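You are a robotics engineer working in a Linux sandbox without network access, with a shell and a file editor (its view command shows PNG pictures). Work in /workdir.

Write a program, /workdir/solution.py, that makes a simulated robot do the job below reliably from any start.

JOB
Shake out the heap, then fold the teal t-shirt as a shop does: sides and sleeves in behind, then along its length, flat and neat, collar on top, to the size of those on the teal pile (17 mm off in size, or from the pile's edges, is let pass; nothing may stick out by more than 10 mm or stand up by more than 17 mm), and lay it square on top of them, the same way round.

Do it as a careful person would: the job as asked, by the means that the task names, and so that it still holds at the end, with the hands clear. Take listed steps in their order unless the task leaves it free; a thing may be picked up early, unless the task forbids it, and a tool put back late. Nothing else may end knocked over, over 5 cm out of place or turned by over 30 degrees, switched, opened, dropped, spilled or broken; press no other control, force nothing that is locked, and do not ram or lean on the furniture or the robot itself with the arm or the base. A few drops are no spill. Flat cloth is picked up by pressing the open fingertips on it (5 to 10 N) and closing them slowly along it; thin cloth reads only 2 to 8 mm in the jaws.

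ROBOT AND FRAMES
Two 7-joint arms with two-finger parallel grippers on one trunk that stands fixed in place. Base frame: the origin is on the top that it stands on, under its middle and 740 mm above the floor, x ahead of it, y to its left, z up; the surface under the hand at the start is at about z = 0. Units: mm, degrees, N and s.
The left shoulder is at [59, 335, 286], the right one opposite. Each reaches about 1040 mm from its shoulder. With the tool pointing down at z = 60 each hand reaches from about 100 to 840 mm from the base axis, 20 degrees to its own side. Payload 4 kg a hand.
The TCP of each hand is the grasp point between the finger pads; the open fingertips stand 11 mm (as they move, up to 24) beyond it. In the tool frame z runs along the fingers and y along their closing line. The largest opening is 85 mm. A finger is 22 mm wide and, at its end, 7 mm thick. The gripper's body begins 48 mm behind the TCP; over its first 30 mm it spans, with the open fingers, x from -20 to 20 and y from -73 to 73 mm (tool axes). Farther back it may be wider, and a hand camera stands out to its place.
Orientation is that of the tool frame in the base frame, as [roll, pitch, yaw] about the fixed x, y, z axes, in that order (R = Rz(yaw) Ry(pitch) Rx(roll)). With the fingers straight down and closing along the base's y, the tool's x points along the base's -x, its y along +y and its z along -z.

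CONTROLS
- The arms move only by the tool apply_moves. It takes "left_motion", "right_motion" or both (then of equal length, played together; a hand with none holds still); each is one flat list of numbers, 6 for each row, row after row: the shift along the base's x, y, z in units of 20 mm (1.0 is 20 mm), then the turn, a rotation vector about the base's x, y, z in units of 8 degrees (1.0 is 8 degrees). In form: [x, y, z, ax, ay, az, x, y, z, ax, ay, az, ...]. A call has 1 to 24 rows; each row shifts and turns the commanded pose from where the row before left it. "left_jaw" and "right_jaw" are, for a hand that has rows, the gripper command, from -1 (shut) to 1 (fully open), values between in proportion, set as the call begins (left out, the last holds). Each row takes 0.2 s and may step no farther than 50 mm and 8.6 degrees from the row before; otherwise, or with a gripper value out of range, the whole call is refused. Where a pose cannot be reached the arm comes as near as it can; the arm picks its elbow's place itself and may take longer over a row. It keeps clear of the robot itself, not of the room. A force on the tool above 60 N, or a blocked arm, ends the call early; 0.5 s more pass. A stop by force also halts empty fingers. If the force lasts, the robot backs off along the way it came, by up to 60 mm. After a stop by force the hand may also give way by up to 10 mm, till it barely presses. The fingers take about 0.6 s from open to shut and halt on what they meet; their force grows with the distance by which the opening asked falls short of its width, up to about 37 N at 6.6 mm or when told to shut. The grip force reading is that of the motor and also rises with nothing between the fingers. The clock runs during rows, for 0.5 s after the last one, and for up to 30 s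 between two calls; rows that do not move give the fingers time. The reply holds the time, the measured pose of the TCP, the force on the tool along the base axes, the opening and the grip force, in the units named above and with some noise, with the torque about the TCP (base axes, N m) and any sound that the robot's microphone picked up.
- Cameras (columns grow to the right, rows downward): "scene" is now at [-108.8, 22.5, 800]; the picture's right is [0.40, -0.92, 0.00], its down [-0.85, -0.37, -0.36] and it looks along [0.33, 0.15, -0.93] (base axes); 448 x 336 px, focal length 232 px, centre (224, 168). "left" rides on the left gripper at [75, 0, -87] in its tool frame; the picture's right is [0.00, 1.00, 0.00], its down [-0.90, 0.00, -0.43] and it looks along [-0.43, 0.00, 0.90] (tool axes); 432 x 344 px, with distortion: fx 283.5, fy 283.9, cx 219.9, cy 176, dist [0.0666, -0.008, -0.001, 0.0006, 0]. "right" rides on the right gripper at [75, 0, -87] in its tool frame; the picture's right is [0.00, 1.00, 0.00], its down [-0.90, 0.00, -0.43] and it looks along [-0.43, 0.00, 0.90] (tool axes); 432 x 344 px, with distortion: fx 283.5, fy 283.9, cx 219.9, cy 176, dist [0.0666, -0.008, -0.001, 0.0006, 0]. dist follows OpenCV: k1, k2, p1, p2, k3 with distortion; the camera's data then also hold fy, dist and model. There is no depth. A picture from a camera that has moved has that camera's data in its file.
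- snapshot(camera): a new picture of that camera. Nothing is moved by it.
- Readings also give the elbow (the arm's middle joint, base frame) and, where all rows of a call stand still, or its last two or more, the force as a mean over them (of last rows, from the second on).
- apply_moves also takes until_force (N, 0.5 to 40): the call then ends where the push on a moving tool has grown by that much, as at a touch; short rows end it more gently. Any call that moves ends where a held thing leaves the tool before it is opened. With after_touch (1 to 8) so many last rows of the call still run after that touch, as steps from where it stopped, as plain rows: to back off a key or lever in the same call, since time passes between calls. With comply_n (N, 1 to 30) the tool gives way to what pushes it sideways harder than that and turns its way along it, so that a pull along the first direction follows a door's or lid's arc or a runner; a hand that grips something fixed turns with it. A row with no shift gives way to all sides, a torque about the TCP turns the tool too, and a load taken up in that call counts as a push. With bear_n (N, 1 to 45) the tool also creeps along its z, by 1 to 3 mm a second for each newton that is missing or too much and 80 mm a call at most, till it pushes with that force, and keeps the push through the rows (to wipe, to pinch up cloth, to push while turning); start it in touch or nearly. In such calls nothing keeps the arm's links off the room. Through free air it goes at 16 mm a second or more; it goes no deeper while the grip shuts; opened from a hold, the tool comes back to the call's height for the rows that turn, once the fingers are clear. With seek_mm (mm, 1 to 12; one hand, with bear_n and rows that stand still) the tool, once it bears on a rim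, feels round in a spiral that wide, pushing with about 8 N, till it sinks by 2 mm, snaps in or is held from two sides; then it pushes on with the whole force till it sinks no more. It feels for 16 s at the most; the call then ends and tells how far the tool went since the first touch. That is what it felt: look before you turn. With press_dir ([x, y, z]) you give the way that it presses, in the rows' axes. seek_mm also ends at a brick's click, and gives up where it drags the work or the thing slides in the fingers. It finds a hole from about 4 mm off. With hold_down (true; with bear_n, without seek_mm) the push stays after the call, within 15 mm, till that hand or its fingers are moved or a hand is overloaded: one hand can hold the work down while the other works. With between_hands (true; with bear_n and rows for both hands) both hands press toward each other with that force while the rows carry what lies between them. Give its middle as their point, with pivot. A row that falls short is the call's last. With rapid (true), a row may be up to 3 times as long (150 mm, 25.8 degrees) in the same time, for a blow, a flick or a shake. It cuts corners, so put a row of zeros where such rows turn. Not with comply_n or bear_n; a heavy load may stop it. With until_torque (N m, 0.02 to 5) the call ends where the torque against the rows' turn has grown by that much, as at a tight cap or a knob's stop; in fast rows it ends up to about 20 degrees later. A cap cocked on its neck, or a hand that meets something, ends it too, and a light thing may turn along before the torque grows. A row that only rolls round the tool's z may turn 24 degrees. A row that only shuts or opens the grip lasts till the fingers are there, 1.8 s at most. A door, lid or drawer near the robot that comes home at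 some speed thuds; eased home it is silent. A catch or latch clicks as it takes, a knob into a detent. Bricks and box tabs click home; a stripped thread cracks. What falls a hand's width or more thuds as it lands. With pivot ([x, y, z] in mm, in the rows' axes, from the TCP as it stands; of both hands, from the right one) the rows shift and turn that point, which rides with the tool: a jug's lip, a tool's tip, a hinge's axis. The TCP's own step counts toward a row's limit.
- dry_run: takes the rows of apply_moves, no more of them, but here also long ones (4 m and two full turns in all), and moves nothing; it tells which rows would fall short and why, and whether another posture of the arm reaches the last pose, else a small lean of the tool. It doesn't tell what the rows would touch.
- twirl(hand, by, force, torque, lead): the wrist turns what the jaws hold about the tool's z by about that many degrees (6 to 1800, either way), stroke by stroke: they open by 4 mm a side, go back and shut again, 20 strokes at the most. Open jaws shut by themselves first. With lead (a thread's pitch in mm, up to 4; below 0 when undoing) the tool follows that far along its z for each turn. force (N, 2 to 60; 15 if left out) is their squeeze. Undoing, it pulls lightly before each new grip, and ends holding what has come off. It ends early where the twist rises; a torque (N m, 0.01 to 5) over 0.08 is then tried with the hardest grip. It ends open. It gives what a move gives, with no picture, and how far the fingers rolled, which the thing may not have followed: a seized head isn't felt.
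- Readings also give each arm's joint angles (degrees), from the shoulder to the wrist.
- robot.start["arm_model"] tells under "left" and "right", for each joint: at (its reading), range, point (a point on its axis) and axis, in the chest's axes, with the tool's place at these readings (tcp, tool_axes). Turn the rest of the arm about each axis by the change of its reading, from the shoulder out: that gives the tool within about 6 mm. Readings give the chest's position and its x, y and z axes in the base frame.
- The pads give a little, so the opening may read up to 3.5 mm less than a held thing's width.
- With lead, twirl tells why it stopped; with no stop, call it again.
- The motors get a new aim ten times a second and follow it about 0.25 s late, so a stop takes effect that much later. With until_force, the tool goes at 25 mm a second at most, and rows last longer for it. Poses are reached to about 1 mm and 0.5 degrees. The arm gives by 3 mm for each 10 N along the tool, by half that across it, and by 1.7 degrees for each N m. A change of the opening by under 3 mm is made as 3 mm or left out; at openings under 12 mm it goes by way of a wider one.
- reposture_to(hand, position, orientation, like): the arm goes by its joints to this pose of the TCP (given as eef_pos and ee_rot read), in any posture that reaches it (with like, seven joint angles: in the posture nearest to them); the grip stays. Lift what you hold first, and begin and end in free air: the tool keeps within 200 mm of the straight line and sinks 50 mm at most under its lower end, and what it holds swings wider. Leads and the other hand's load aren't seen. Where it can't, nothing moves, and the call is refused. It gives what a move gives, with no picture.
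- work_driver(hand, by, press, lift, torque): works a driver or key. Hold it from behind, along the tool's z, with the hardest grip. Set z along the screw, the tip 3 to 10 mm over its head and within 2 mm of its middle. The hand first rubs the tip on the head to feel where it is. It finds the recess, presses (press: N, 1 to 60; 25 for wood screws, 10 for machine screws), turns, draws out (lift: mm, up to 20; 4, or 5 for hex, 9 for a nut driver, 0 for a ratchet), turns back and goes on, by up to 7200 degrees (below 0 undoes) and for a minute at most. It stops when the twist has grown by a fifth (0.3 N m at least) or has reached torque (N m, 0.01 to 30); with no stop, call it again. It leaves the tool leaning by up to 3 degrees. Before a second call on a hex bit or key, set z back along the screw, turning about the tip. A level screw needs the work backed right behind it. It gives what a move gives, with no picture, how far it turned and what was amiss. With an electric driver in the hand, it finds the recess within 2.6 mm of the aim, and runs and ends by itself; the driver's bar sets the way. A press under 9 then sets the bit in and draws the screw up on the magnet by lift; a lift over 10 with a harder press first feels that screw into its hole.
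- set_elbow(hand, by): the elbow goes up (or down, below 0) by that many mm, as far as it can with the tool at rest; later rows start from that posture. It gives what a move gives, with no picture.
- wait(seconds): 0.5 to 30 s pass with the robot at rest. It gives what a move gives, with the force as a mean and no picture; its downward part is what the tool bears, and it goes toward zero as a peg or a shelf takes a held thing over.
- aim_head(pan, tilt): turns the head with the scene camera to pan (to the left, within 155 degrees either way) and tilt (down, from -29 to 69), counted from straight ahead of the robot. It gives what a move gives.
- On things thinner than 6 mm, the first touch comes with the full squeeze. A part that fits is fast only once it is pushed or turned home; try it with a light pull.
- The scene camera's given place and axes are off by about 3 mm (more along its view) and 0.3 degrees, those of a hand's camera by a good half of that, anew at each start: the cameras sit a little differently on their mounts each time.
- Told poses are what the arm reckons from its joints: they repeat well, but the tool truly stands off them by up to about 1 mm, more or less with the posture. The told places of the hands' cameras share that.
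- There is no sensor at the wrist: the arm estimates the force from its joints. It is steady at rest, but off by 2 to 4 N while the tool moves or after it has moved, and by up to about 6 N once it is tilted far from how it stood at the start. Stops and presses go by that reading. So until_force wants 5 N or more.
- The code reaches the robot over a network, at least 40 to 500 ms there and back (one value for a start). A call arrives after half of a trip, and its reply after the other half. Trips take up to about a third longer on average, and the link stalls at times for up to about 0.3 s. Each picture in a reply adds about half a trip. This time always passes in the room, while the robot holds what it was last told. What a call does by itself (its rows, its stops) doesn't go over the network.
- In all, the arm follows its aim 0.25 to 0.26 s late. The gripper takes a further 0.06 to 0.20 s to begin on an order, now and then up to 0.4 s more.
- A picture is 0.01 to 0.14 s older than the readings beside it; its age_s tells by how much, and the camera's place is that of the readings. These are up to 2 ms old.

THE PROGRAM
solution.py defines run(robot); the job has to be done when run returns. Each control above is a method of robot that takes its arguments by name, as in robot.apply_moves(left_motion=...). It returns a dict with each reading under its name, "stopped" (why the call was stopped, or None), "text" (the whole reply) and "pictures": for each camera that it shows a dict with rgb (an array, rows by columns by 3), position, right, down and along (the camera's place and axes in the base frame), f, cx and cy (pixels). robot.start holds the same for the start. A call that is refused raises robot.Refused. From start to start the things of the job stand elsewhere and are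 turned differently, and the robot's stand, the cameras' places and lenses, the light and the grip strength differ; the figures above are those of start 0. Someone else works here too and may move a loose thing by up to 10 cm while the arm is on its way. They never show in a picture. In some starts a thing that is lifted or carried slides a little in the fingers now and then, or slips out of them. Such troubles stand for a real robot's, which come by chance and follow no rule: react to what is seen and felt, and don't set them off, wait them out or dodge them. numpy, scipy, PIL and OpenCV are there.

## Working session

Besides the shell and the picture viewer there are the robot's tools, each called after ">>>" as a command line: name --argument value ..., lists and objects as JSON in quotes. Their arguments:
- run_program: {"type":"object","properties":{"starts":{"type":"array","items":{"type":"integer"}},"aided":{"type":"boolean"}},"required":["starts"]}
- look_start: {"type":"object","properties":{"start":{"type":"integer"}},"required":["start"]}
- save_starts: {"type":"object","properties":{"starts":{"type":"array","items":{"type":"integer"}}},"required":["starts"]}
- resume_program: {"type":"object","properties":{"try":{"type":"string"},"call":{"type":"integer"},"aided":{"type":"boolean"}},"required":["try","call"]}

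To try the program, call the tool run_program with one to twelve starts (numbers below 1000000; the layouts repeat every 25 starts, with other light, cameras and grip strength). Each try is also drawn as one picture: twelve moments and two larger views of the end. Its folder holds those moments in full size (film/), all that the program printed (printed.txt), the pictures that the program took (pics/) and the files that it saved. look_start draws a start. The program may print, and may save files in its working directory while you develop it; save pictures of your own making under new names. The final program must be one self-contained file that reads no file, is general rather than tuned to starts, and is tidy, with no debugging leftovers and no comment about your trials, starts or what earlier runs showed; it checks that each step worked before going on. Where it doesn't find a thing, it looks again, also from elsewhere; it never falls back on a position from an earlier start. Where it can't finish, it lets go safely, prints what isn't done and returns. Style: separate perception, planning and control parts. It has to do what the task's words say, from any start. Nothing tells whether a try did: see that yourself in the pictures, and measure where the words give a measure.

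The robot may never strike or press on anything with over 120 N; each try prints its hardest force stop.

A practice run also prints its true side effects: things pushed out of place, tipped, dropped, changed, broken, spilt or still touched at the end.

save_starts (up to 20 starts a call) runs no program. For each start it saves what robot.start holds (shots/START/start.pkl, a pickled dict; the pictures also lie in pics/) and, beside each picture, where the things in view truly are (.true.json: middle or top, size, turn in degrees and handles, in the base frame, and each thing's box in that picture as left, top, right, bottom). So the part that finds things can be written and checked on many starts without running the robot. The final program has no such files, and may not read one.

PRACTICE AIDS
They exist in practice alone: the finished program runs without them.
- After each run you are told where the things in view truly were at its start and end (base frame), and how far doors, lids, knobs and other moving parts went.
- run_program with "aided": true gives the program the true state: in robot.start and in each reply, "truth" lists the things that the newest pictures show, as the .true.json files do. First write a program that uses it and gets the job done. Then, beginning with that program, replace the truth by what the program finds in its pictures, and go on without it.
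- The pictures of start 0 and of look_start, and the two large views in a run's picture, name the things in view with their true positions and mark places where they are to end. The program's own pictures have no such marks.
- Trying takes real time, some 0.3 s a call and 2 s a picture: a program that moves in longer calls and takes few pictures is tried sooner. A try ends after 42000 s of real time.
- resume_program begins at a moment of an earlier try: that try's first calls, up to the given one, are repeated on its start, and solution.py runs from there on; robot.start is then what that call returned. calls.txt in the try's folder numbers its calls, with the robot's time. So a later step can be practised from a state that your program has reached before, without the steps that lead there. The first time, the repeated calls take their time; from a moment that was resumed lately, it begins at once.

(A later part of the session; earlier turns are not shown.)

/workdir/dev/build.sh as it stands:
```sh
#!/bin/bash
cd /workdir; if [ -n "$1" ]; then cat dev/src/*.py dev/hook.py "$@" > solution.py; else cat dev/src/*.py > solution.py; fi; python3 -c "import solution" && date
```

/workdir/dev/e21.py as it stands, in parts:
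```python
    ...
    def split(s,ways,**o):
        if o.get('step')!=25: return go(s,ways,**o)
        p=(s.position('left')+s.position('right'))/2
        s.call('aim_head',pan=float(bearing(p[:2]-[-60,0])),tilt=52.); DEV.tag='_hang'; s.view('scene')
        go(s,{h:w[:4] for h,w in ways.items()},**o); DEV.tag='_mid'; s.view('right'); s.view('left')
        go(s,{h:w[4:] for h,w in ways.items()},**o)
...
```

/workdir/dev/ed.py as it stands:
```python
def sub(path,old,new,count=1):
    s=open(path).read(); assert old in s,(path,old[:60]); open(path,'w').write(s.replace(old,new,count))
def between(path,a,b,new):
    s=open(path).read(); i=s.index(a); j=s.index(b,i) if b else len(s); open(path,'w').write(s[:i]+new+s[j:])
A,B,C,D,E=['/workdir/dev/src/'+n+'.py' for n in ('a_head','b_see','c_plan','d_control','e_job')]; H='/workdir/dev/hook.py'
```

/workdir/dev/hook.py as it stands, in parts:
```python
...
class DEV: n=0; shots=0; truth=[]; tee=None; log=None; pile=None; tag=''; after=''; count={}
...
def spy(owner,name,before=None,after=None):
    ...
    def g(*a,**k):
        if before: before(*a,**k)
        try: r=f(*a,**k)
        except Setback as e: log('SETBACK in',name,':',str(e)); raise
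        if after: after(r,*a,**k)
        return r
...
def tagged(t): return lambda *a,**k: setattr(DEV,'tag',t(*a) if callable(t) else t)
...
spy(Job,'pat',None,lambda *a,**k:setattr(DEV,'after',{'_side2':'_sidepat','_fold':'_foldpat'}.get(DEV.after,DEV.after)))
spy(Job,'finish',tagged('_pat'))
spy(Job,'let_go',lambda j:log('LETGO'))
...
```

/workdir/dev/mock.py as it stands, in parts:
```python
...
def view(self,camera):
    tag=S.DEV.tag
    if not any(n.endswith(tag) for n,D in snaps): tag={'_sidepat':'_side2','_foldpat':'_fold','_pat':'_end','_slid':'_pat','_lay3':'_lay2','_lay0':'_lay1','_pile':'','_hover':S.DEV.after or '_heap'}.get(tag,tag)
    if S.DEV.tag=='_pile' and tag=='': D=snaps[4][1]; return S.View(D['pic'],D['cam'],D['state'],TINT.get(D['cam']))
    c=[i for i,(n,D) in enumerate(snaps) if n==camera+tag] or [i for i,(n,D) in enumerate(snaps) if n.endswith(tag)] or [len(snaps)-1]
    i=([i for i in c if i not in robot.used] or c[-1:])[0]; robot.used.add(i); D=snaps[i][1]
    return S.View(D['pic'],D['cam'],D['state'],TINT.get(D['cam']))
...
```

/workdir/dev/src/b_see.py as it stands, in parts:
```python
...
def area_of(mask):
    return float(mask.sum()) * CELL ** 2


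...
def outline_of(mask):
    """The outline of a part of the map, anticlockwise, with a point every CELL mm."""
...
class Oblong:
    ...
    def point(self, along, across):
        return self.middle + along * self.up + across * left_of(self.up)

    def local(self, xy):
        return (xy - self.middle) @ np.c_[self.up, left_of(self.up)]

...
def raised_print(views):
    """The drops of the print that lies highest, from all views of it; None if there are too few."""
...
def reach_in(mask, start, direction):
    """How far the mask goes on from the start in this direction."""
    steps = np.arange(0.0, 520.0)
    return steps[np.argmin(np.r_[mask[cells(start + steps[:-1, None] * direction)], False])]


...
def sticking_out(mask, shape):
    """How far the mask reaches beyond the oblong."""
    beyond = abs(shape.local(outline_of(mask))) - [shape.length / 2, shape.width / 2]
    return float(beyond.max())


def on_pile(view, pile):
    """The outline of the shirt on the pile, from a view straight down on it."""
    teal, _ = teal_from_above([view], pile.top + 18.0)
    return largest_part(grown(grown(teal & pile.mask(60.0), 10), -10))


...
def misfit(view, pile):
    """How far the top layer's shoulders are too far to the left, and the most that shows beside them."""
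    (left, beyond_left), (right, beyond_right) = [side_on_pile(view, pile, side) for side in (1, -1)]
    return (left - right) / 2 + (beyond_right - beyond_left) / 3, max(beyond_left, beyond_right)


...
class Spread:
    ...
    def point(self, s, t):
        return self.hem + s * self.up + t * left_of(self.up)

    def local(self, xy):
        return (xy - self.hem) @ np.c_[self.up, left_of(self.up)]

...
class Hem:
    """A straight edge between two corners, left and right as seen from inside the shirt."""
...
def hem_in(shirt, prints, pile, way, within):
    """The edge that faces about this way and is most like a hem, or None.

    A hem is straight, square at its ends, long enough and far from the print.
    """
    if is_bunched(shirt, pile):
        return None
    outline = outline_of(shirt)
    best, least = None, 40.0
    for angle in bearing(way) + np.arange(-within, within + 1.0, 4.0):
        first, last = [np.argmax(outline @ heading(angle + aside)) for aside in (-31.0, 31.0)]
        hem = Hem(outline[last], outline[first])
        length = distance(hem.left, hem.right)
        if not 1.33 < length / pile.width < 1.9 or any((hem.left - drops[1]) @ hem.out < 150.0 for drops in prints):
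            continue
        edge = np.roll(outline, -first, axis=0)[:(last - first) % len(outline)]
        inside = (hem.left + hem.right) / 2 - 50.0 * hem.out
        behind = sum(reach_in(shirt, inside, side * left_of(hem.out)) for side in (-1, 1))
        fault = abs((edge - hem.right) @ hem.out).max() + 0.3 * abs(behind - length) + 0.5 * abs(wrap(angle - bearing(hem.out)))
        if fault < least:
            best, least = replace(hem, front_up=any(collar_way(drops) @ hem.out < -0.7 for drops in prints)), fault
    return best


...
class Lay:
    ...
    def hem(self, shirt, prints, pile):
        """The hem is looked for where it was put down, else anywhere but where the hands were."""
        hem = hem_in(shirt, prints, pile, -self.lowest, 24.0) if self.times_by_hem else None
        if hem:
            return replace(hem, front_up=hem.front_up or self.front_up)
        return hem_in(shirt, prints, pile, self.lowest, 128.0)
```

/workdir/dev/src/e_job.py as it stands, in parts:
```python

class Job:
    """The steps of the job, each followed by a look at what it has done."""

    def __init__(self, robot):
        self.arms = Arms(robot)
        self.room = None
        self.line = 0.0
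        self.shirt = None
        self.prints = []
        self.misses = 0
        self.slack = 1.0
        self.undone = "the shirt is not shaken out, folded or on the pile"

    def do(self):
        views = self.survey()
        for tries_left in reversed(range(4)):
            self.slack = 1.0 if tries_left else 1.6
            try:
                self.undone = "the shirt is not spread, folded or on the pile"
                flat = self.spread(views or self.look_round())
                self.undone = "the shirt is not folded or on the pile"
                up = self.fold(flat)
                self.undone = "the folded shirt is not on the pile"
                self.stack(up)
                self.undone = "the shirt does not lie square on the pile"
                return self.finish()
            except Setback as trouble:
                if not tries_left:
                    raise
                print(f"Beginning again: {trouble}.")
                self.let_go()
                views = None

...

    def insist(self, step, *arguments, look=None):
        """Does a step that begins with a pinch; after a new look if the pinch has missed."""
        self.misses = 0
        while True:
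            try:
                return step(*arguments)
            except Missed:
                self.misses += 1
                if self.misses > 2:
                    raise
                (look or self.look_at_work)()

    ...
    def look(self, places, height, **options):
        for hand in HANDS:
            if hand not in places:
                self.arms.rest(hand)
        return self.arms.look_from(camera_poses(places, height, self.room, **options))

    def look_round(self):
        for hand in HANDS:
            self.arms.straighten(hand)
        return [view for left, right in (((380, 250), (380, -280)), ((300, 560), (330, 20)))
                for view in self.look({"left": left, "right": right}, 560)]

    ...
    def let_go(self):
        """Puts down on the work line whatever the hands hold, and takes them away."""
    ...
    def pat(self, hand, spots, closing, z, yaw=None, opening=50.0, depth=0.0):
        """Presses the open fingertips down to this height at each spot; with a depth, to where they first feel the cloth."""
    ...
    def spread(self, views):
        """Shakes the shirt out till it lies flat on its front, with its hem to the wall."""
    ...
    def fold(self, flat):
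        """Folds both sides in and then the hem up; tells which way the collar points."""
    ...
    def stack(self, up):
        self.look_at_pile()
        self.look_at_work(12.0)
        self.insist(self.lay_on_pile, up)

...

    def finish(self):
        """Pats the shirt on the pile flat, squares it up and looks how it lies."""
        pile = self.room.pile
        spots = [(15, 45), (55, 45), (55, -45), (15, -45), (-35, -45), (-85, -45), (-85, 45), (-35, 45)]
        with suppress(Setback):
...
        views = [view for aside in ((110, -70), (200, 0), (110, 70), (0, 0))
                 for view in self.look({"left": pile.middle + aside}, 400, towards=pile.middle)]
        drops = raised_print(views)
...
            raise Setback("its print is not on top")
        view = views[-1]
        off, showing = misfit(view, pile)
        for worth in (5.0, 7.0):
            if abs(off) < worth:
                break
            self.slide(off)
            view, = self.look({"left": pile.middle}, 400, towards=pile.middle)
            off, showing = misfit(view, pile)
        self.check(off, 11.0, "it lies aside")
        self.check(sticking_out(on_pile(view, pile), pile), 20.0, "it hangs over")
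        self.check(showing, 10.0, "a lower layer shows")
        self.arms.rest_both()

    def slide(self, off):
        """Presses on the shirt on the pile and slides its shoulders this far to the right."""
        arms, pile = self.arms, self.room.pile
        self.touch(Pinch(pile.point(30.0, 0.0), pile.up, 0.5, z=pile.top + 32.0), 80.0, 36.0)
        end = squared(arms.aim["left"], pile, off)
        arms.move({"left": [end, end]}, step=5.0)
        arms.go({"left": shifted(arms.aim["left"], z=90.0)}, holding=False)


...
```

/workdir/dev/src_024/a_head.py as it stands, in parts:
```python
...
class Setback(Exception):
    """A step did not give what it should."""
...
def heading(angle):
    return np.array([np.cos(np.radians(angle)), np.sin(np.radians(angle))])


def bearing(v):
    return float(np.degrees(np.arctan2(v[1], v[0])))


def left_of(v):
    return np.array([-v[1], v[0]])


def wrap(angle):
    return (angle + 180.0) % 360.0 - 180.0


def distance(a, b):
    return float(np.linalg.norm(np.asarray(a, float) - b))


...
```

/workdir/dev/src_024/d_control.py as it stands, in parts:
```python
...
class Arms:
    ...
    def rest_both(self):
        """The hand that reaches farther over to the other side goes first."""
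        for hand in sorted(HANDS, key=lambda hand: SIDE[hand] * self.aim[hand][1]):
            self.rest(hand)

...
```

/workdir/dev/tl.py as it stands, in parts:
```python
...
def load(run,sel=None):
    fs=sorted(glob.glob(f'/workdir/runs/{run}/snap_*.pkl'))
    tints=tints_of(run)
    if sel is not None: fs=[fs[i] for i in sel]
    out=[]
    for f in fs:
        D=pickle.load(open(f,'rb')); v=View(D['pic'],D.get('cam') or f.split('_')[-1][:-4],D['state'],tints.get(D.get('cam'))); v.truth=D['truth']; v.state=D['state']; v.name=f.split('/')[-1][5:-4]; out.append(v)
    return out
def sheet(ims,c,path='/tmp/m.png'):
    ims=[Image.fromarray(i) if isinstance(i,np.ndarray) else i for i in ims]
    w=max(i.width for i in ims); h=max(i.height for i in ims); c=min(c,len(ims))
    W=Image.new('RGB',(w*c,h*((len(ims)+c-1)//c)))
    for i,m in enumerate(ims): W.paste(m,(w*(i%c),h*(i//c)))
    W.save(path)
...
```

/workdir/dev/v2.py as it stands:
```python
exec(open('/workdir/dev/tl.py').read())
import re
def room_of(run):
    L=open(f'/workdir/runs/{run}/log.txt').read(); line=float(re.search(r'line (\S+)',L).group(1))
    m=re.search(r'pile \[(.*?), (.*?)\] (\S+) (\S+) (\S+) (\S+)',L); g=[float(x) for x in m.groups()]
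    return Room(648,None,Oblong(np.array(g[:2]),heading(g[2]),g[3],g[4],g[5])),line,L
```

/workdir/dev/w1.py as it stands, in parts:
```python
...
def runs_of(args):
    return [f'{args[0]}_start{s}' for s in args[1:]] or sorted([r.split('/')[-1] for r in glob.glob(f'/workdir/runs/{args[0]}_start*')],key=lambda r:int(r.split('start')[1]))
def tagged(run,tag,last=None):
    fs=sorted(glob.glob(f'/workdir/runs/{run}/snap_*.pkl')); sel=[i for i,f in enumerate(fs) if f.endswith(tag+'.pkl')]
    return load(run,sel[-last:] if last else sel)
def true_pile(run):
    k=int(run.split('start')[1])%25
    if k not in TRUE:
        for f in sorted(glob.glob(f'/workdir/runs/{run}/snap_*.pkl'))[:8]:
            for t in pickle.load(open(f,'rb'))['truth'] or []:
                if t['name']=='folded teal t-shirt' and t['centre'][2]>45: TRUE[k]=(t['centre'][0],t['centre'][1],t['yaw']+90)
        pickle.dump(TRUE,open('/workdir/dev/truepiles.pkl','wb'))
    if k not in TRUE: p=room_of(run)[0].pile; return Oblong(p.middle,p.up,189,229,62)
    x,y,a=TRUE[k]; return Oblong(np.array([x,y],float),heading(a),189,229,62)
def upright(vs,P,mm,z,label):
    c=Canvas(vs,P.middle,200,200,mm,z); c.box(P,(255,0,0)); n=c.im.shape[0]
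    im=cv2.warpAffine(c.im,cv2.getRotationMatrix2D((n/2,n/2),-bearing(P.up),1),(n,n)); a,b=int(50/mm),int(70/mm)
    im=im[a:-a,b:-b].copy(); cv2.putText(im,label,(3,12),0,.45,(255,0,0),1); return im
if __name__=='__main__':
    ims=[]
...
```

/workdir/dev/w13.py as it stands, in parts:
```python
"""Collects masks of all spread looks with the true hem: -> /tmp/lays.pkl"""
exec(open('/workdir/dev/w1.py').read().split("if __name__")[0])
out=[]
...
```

View /tmp/m.png

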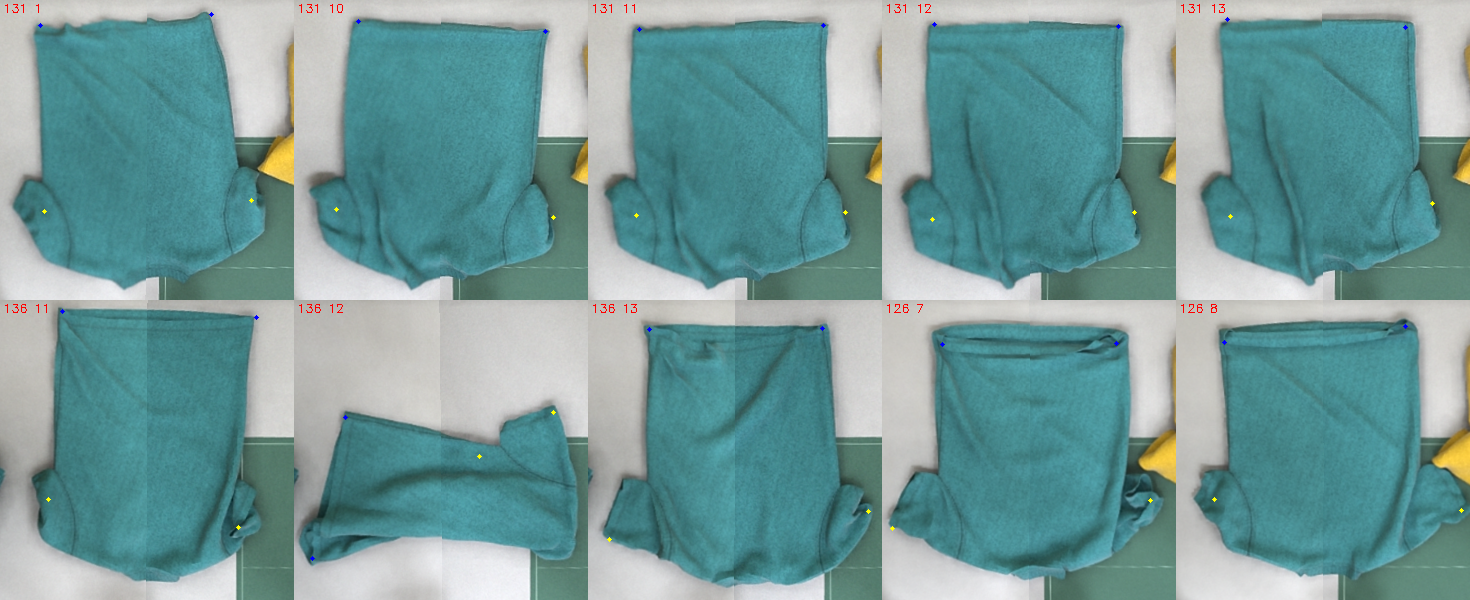

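```bash
cd /workdir; cat > /tmp/h.py <<'E'
exec(open('/workdir/dev/tl.py').read())
D=pickle.load(open('/workdir/dev/lays.pkl','rb')); rows=[]
for k,d in enumerate(D):
    sh=np.unpackbits(d['mask'])[:390*770].reshape(390,770)>0
    if area_of(sh)<1.5*d['w']*d['l']: continue
    o=outline_of(sh); c=[]
    for angle in np.arange(-180,180,4.):
        first,last=[np.argmax(o@heading(angle+a)) for a in (-31.,31.)]; h=Hem(o[last],o[first]); n=distance(h.left,h.right)
        if not 1.33<n/d['w']<1.9 or any((h.left-p[1])@h.out<150 for p in d['prints']): continue
        e=np.roll(o,-first,axis=0)[:(last-first)%len(o)]; dev=(e-h.right)@h.out; u=left_of(h.out); mid=(h.left+h.right)/2
        R=lambda back:[reach_in(sh,mid-back*h.out,s*u)-n/2 for s in (-1,1)]
        f=abs(dev).max()+.3*abs(sum(R(50)))+.5*abs(wrap(angle-bearing(h.out)))
        err=min(max(distance(h.left,a),distance(h.right,b)) for a,b in (d['hem'],d['hem'][::-1]))
        if f<40: c.append(dict(k=k,f=f,err=err,n=n/d['w'],b=bearing(h.out),dmax=dev.max(),dmin=dev.min(),r50=R(50),r90=R(90),am=abs(wrap(angle-bearing(h.out))),tag=d['tag'],area=area_of(sh)/d['w']/d['l']))
    c.sort(key=lambda r:r['f']); keep=[]
    for r in c:
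        if all(abs(wrap(r['b']-q['b']))>35 for q in keep): keep.append(r)
    rows+=keep
pickle.dump(rows,open('/tmp/cands.pkl','wb'))
import matplotlib; matplotlib.use('Agg')
E
sed -i '$d' /tmp/h.py; python3 /tmp/h.py; cat > /tmp/h2.py <<'E'
import pickle,numpy as np
R=pickle.load(open('/tmp/cands.pkl','rb'))
for name,sel in (('lay1 far',lambda r:r['tag']!='lay2' and abs(r['b'])<25),('lay1 oblique',lambda r:r['tag']!='lay2' and 25<=abs(r['b'])<128),('lay2 far',lambda r:r['tag']=='lay2' and abs(r['b'])<25),('lay2 other',lambda r:r['tag']=='lay2' and abs(r['b'])>=25)):
    for lab,ok in (('true',lambda r:r['err']<55),('false',lambda r:r['err']>=55)):
        S=[r for r in R if sel(r) and ok(r)]
        if not S: continue
        P=lambda g:np.percentile([g(r) for r in S],(0,10,50,90,100)).round(2 if g(S[0])<3 and g(S[0])>1.3 else 0).tolist()
        print(name,lab,len(S),'f',P(lambda r:r['f']),'n',P(lambda r:100*r['n']),'dev',P(lambda r:max(r['dmax'],-r['dmin'])),'side50',P(lambda r:max(map(abs,r['r50']))),'side90',P(lambda r:max(map(abs,r['r90']))))
E
python3 /tmp/h2.py | sed 's/\.0//g'
```

```text
lay1 far true 74 f [7, 11, 20, 26, 30] n [150, 155, 163, 170, 175] dev [3, 6, 13, 18, 23] side50 [2, 7, 13, 19, 32] side90 [2, 8, 18, 25, 40]
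lay1 far false 2 f [22, 24, 30, 35, 37] n [176, 177, 180, 183, 183] dev [17, 18, 20, 22, 22] side50 [8, 12, 30, 47, 51] side90 [22, 23, 26, 28, 29]
lay1 oblique true 19 f [7, 13, 20, 35, 39] n [133, 134, 139, 156, 161] dev [3, 5, 10, 23, 24] side50 [2, 8, 18, 34, 35] side90 [3, 11, 20, 55, 56]
lay1 oblique false 55 f [17, 22, 33, 38, 40] n [133, 134, 148, 181, 188] dev [6, 13, 24, 31, 36] side50 [2, 11, 23, 45, 60] side90 [3, 18, 34, 59, 109]
lay2 far true 111 f [4, 7, 11, 17, 29] n [138, 155, 166, 173, 179] dev [2, 4, 6, 12, 19] side50 [1, 5, 10, 21, 39] side90 [3, 6, 13, 24, 66]
lay2 far false 27 f [6, 11, 27, 38, 40] n [139, 144, 170, 186, 189] dev [4, 6, 15, 26, 36] side50 [5, 6, 20, 49, 61] side90 [6, 8, 21, 64, 87]
lay2 other true 33 f [6, 12, 18, 29, 33] n [134, 142, 153, 163, 170] dev [3, 7, 10, 23, 25] side50 [2, 7, 14, 24, 40] side90 [2, 8, 22, 39, 58]
lay2 other false 114 f [15, 26, 35, 39, 40] n [133, 153, 185, 189, 190] dev [5, 10, 19, 26, 33] side50 [6, 21, 32, 48, 80] side90 [7, 26, 44, 71, 100]
```

```bash
cd /workdir; cat > /tmp/h3.py <<'E'
import pickle,numpy as np,itertools,collections
R=pickle.load(open('/tmp/cands.pkl','rb')); G=collections.defaultdict(list)
for r in R: G[r['k']].append(r)
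res=[]
for a,c,p,T in itertools.product((0,4,8,12),(0,.15,.3),(0,60,150),(28,32,36,40,44)):
    cnt=collections.Counter()
    for k,C in G.items():
        C=[r for r in C if r['tag']=='lay2' or abs(r['b'])<128]
        if not C: continue
        cost=lambda r:r['f']+a*min(abs(r['b'])/40,1)+c*max(map(abs,r['r90']))+p*max(r['n']-1.72,0)
        b=min(C,key=cost); t=[r for r in C if r['err']<55]; far=any(abs(r['b'])<25 for r in t)
        if cost(b)<T and b['err']>=55: cnt['FP']+=1; cnt['FPfar']+=far
        elif cost(b)>=T and t: cnt['FNfar' if far else 'FN']+=1
    res.append((1.5*cnt['FP']+cnt['FN']+3*cnt['FNfar']+3*cnt['FPfar'],(a,c,p,T),dict(cnt)))
for r in sorted(res,key=lambda r:r[0])[:10]: print(r)
print([r for r in res if r[1]==(0,0,0,40)])
E
python3 /tmp/h3.py
```

```text
(34.0, (4, 0.15, 150, 40), {'FN': 4, 'FP': 20, 'FPfar': 0})
(35.5, (4, 0.15, 60, 40), {'FP': 21, 'FPfar': 0, 'FN': 4})
(35.5, (8, 0.3, 150, 40), {'FN': 16, 'FP': 13, 'FPfar': 0})
(36.0, (4, 0.3, 150, 40), {'FN': 12, 'FP': 16, 'FPfar': 0})
(37.0, (4, 0.3, 150, 44), {'FP': 20, 'FPfar': 0, 'FN': 7})
(37.5, (0, 0.3, 150, 44), {'FP': 21, 'FPfar': 1, 'FN': 3})
(37.5, (4, 0.15, 150, 36), {'FN': 12, 'FP': 17, 'FPfar': 0})
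(37.5, (8, 0.3, 60, 40), {'FP': 15, 'FPfar': 0, 'FN': 15})
(37.5, (12, 0.3, 150, 40), {'FN': 21, 'FP': 11, 'FPfar': 0})
(38.0, (4, 0.15, 60, 36), {'FP': 18, 'FPfar': 0, 'FN': 11})
[(91.5, (0, 0, 0, 40), {'FP': 51, 'FPfar': 5})]
```

```bash
cd /workdir; sed -e "s/cost=lambda r:.*/cost=lambda r:max(r['dmax'],-r['dmin'])+.5*r['am']+a*min(abs(r['b'])\/40,1)+c*max(map(abs,r['r90']+r['r50']))+(99 if r['n']>p else 0)/" -e "s/itertools.product(.*):/itertools.product((0,4,6,8,12),(.3,.4,.5,.6),(1.76,1.8,1.85),(28,32,36,40,44,48)):/" -e '$d' /tmp/h3.py > /tmp/h4.py; python3 /tmp/h4.py
```

```text
(31.0, (4, 0.5, 1.8, 40), {'FN': 10, 'FP': 14, 'FPfar': 0})
(31.5, (0, 0.3, 1.8, 32), {'FP': 17, 'FPfar': 0, 'FN': 6})
(32.0, (4, 0.4, 1.8, 36), {'FN': 11, 'FP': 14, 'FPfar': 0})
(33.0, (0, 0.4, 1.8, 36), {'FP': 18, 'FPfar': 0, 'FN': 6})
(33.0, (4, 0.3, 1.8, 32), {'FN': 12, 'FP': 14, 'FPfar': 0})
(33.5, (0, 0.5, 1.8, 40), {'FP': 19, 'FPfar': 0, 'FN': 5})
(33.5, (8, 0.4, 1.8, 40), {'FN': 11, 'FP': 15, 'FPfar': 0})
(34.0, (0, 0.6, 1.8, 40), {'FN': 10, 'FP': 14, 'FPfar': 0, 'FNfar': 1})
(34.0, (6, 0.4, 1.8, 36), {'FN': 13, 'FP': 14, 'FPfar': 0})
(34.5, (0, 0.3, 1.85, 32), {'FP': 19, 'FPfar': 0, 'FN': 6})
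```

```bash
cd /workdir; cat > /tmp/edit3.py <<'E'
exec(open('/workdir/dev/ed.py').read())
sub(B,'< length / pile.width < 1.9','< length / pile.width < 1.8')
between(B,'''        inside = (hem.left + hem.right) / 2 - 50.0''','''        if fault < least''','''        sides = [reach_in(shirt, (hem.left + hem.right) / 2 - back * hem.out, side * left_of(hem.out)) - length / 2
                 for back in (50.0, 90.0) for side in (-1, 1)]
        fault = abs((edge - hem.right) @ hem.out).max() + 0.5 * np.abs(sides).max() + 0.5 * abs(wrap(angle - bearing(hem.out)))
        fault += 0.1 * min(abs(wrap(bearing(hem.out) - bearing(way))), 40.0)
''')
between(B,'''        """The hem is looked for where it was put down''',None,'''        """The hem is expected where it was put down; else it can be anywhere but where the hands were."""
        if not self.times_by_hem:
            return hem_in(shirt, prints, pile, self.lowest, 128.0)
        hem = hem_in(shirt, prints, pile, -self.lowest, 180.0)
        return replace(hem, front_up=True) if hem and self.front_up and hem.out @ self.lowest < -0.8 else hem
''')
E
python3 /tmp/edit3.py; cat > dev/w14.py <<'E'
"""Last top view of each finish: python3 dev/w14.py RUNNO..."""
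exec(open('/workdir/dev/w1.py').read().split("if __name__")[0])
ims=[]
for no in sys.argv[1:]:
  for run in runs_of([no]):
    fs=sorted(glob.glob(f'/workdir/runs/{run}/snap_*.pkl')); tag=[f[:-4].split('_')[-1] for f in fs]
    for i in range(3,len(fs)):
        if tag[i-3:i+1]==['pat']*4 and (i+1==len(fs) or tag[i+1]!='pat'):
            while i+1<len(fs) and tag[i+1]=='slid' and 'left' in fs[i+1] and not (i+2<len(fs) and 'right' in fs[i+2]): i+=1
            v,=load(run,[i]); P=true_pile(run); t=[t for t in v.truth or [] if t['name']=='teal t-shirt']
            o=P.local(outline_of(on_pile(v,replace(P,top=57.)))); s='s %d %d t %d %d = %dx%d'%(o[:,0].min(),o[:,0].max(),o[:,1].min(),o[:,1].max(),*np.ptp(o,axis=0))
            if t:
                t=t[0]; f=lambda k:'%d,%d'%tuple(P.local(np.array(k[:2]))); s+=' z%d n %s box %s'%(t['top_z'],f(t['neck']),' '.join(map(f,t['corners'])))
            print(run[9:],s); ims.append(upright([v],P,1.1,78,run[9:]))
sheet(ims,int(os.environ.get('C',6)))
E
python3 dev/w14.py 026
```

```text
126 s -114 120 t -91 104 = 235x196 z99 n 114,15 box 104,-69 90,102 -103,90 -102,-87
126 s -116 117 t -91 106 = 234x197 z91 n 110,0 box 104,-79 99,95 -115,80 -108,-84
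131 s -113 123 t -97 100 = 236x197 z94 n 117,2 box -102,-94 125,-64 96,101 -107,82
131 s -108 120 t -93 101 = 229x194 z95 n 123,0 box -98,-81 101,-94 119,96 -101,94
132 s -115 121 t -96 96 = 236x193 z90 n 113,-2 box 94,-98 107,86 -106,92 -114,-82
132 s -106 120 t -88 102 = 227x190 z91 n 113,-4 box 109,-79 109,82 -98,89 -106,-72
135 s -124 114 t -92 92 = 239x185 z91 n 108,3 box 99,-89 98,90 -119,76 -113,-85
136 s -121 110 t -89 97 = 231x186 z92 n 103,-7 box 101,-88 95,79 -116,71 -104,-90
136 s -120 121 t -87 100 = 241x188 z94 n 112,15 box 108,-69 73,99 -117,69 -112,-86
137 s -126 106 t -97 96 = 232x194 z93 n 96,3 box 99,-84 75,97 -118,77 -108,-93
137 s -123 107 t -95 84 = 230x180 z94 n 102,7 box 98,-83 102,74 -102,85 -117,-83
139 s -121 119 t -93 97 = 241x191 z96 n 114,9 box -114,-87 113,-78 97,98 -108,82
139 s -122 114 t -92 99 = 236x192 z94 n 115,4 box -105,-94 99,-81 95,100 -111,83
```

View /tmp/m.png

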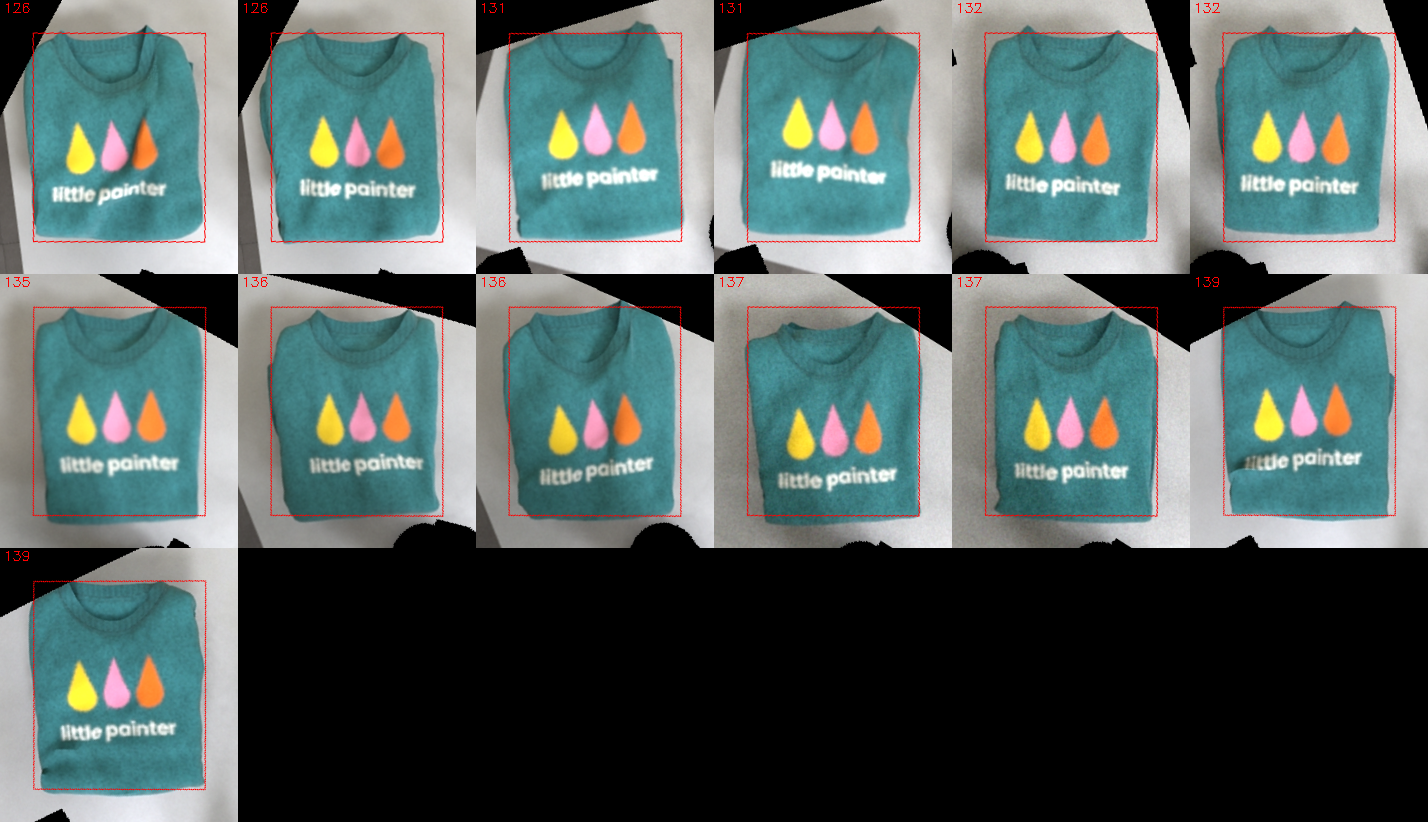

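```bash
cd /workdir; cat > /tmp/edit4.py <<'E'
exec(open('/workdir/dev/ed.py').read())
sub(E,'\n\nclass Job:','\n\nMOST_TRIES = 6\nPATIENCE = 1500.0\n\n\nclass Job:')
sub(E,'        self.slack = 1.0\n','        self.last_try = False\n        self.faults = []\n')
between(E,'''        for tries_left in reversed''','''    def insist''','''        for tries in range(1, MOST_TRIES + 1):
            self.last_try = tries == MOST_TRIES or self.arms.state["time"] > PATIENCE
            try:
                return self.attempt(views or self.look_round())
            except Setback as trouble:
                if self.last_try:
                    raise
                print(f"Beginning again: {trouble}.")
                self.undone = "the shirt is not spread, folded or on the pile"
                self.let_go()
                views = None

    def attempt(self, views):
        flat = self.spread(views)
        self.undone = "the shirt is not folded or on the pile"
        up = self.fold(flat)
        self.undone = "the folded shirt is not on the pile"
        self.stack(up)
        self.undone = "the shirt does not lie neat and square on the pile"
        self.finish()
        if self.faults:
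            raise Setback("; ".join(self.faults))

    def check(self, off, allowed, what):
        """A fault ends the try. In the last try it is only noted, so that the shirt still gets to the pile."""
        if abs(off) > allowed:
            fault = f"{what} by {abs(off):.0f} mm"
            if not self.last_try:
                raise Setback(fault)
            self.faults.append(fault)

''')
between(E,'''    def finish(self):''','''    def slide(self''','''    def finish(self):
        """Squares the shirt up on the pile, pats it flat and looks how it lies."""
        pile = self.room.pile
        views = [self.view_of_pile(aside) for aside in ((110, -70), (200, 0), (110, 70), (0, 0))]
        drops = raised_print(views)
        if drops is None or drops[:, 2].mean() < pile.top + 9.0:
            raise Setback("its print is not on top")
        off, _ = misfit(views[-1], pile)
        for worth in (5.0, 7.0):
            if abs(off) >= worth:
                self.slide(off)
                off, _ = misfit(self.view_of_pile(), pile)
        spots = [(15, 45), (55, 45), (55, -45), (15, -45), (-35, -45), (-85, -45), (-85, 45), (-35, 45)]
        with suppress(Setback):
            self.pat("left", [pile.point(*spot) for spot in spots], left_of(pile.up), pile.top + 32.0, opening=44.0, depth=28.0)
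        view = self.view_of_pile()
        off, showing = misfit(view, pile)
        self.check(off, 11.0, "it lies aside")
        self.check(sticking_out(on_pile(view, pile), pile), 20.0, "it hangs over")
        self.check(showing, 10.0, "a lower layer shows")
        self.arms.rest_both()

    def view_of_pile(self, aside=(0.0, 0.0)):
        middle = self.room.pile.middle
        return self.look({"left": middle + aside}, 400, towards=middle)[0]

''')
sub(H,"spy(Job,'finish',tagged('_pat'))","spy(Job,'finish',tagged('_pat')); spy(Job,'pat',None,lambda *a,**k:DEV.tag in('_pat','_slid') and setattr(DEV,'tag','_end'))")
E
python3 /tmp/edit4.py; grep -n slack dev/src/*.py; cat > dev/e27.py <<'E'
CAP=3.0*3600
E
dev/build.sh dev/e27.py; sed -i "s/'_pat':'_end',/'_end':'_pat',/" dev/mock.py; python3 dev/mock.py 026_start132 | cut -c1-100 | grep -v '^pinched\|MOVED\|moved\|pile' | head -40 | paste -sd'|'
```

```text
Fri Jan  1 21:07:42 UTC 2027
Beginning again: it lies aside by 14 mm.|Beginning again: it lies aside by 14 mm.|Beginning again: the shirt does not lie spread.|Beginning again: the shirt does not lie spread.|Beginning again: the shirt does not lie spread.|cpu 34 sim 1094|felt 40.0|top 56.53|OPEN 0|span 181.3 468.0|hem 298 0|HEM|hem 298 0|span 262.49 316.49|flat [575.9, -167.5] -178.2 422.45 160.08|rough 23.66|check the first side's crease is off -5.54|check the width is off 6.32|strip [582.8, -174.0] -179.46 422.51 89.02|folded [278.6, -174.7] 180.0 190.0 218.0 20.0|check the length is off 0.0|check a part sticks out 3.59|folded [279.3, -176.0] 179.2 191.0 219.5 20.0|laying [-79.0, 68.5] [-81.0, -63.0] [184.8, 251.8, 104.5, 259.7, -18.0, -3.0] [142.2, 122.1, 104.5, |misfit -3.0 0.0|felt 28.0|misfit -14.17 11.0|check it lies aside -14.17|SETBACK in check : it lies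 aside by 14 mm|SETBACK in finish : it lies aside by 14 mm|LETGO|TAKEOFF|felt 56.0|BYONE left|flat no 35756.0|hem no|OPEN 1|span 212.75 468.0|flat no 54292.0|hem no
```

```bash
cd /workdir; ls; ls dev; ls runs | tail -20; wc -l solution.py dev/src/*; head -c 600 solution.py
```

```text
dev
pics
runs
shots
solution.py
start0
build.sh
e0.py
e1.py
e10.py
e11.py
e12.py
e13.py
e14.py
e2.py
e20.py
e21.py
e22.py
e23.py
e24.py
e25.py
e27.py
e3.py
e4.py
e5.py
e6.py
e7.py
e8.py
e9.py
ed.py
geo.py
hook.py
lays.pkl
lg.sh
lg2.sh
lib.py
mock.py
piles.pkl
show.py
src
src_010
src_014
src_018
src_021
src_023
src_024
tl.py
tops.py
truepiles.pkl
v1.py
v2.py
v3.py
v4.py
v5.py
v6.py
v7.py
w1.py
w10.py
w11.py
w12.py
w13.py
w14.py
w2.py
w3.py
w4.py
w5.py
w6.py
w7.py
w8.py
w9.py
024_start109
024_start110
024_start113
024_start114
025_start105
025_start106
025_start107
025_start110
026_start125
026_start126
026_start127
026_start128
026_start130
026_start131
026_start132
026_start135
026_start136
026_start137
026_start138
026_start139
  1683 solution.py
    91 dev/src/a_head.py
   546 dev/src/b_see.py
   341 dev/src/c_plan.py
   189 dev/src/d_control.py
   438 dev/src/e_job.py
  3288 total
"""Shake out a heaped t-shirt, fold it as a shop does and lay it on the pile.

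Lengths are in mm and angles in degrees, in the robot's base frame.
"""
import itertools
from contextlib import suppress
from dataclasses import dataclass, replace

import cv2
import numpy as np
from scipy import ndimage
from scipy.spatial.transform import Rotation

HANDS = ("left", "right")
SIDE = {"left": 1, "right": -1}
OTHER = {"left": "right", "right": "left"}
SHOULDER = {"left": np.array([60.0, 330.0, 286.0]), "right": np.array([60.0, -330.0, 286.0])}
WRIST_TO_TCP = 310.0
CAMERA_ON_TOOL = np.array([75.0, 0.0, 
```

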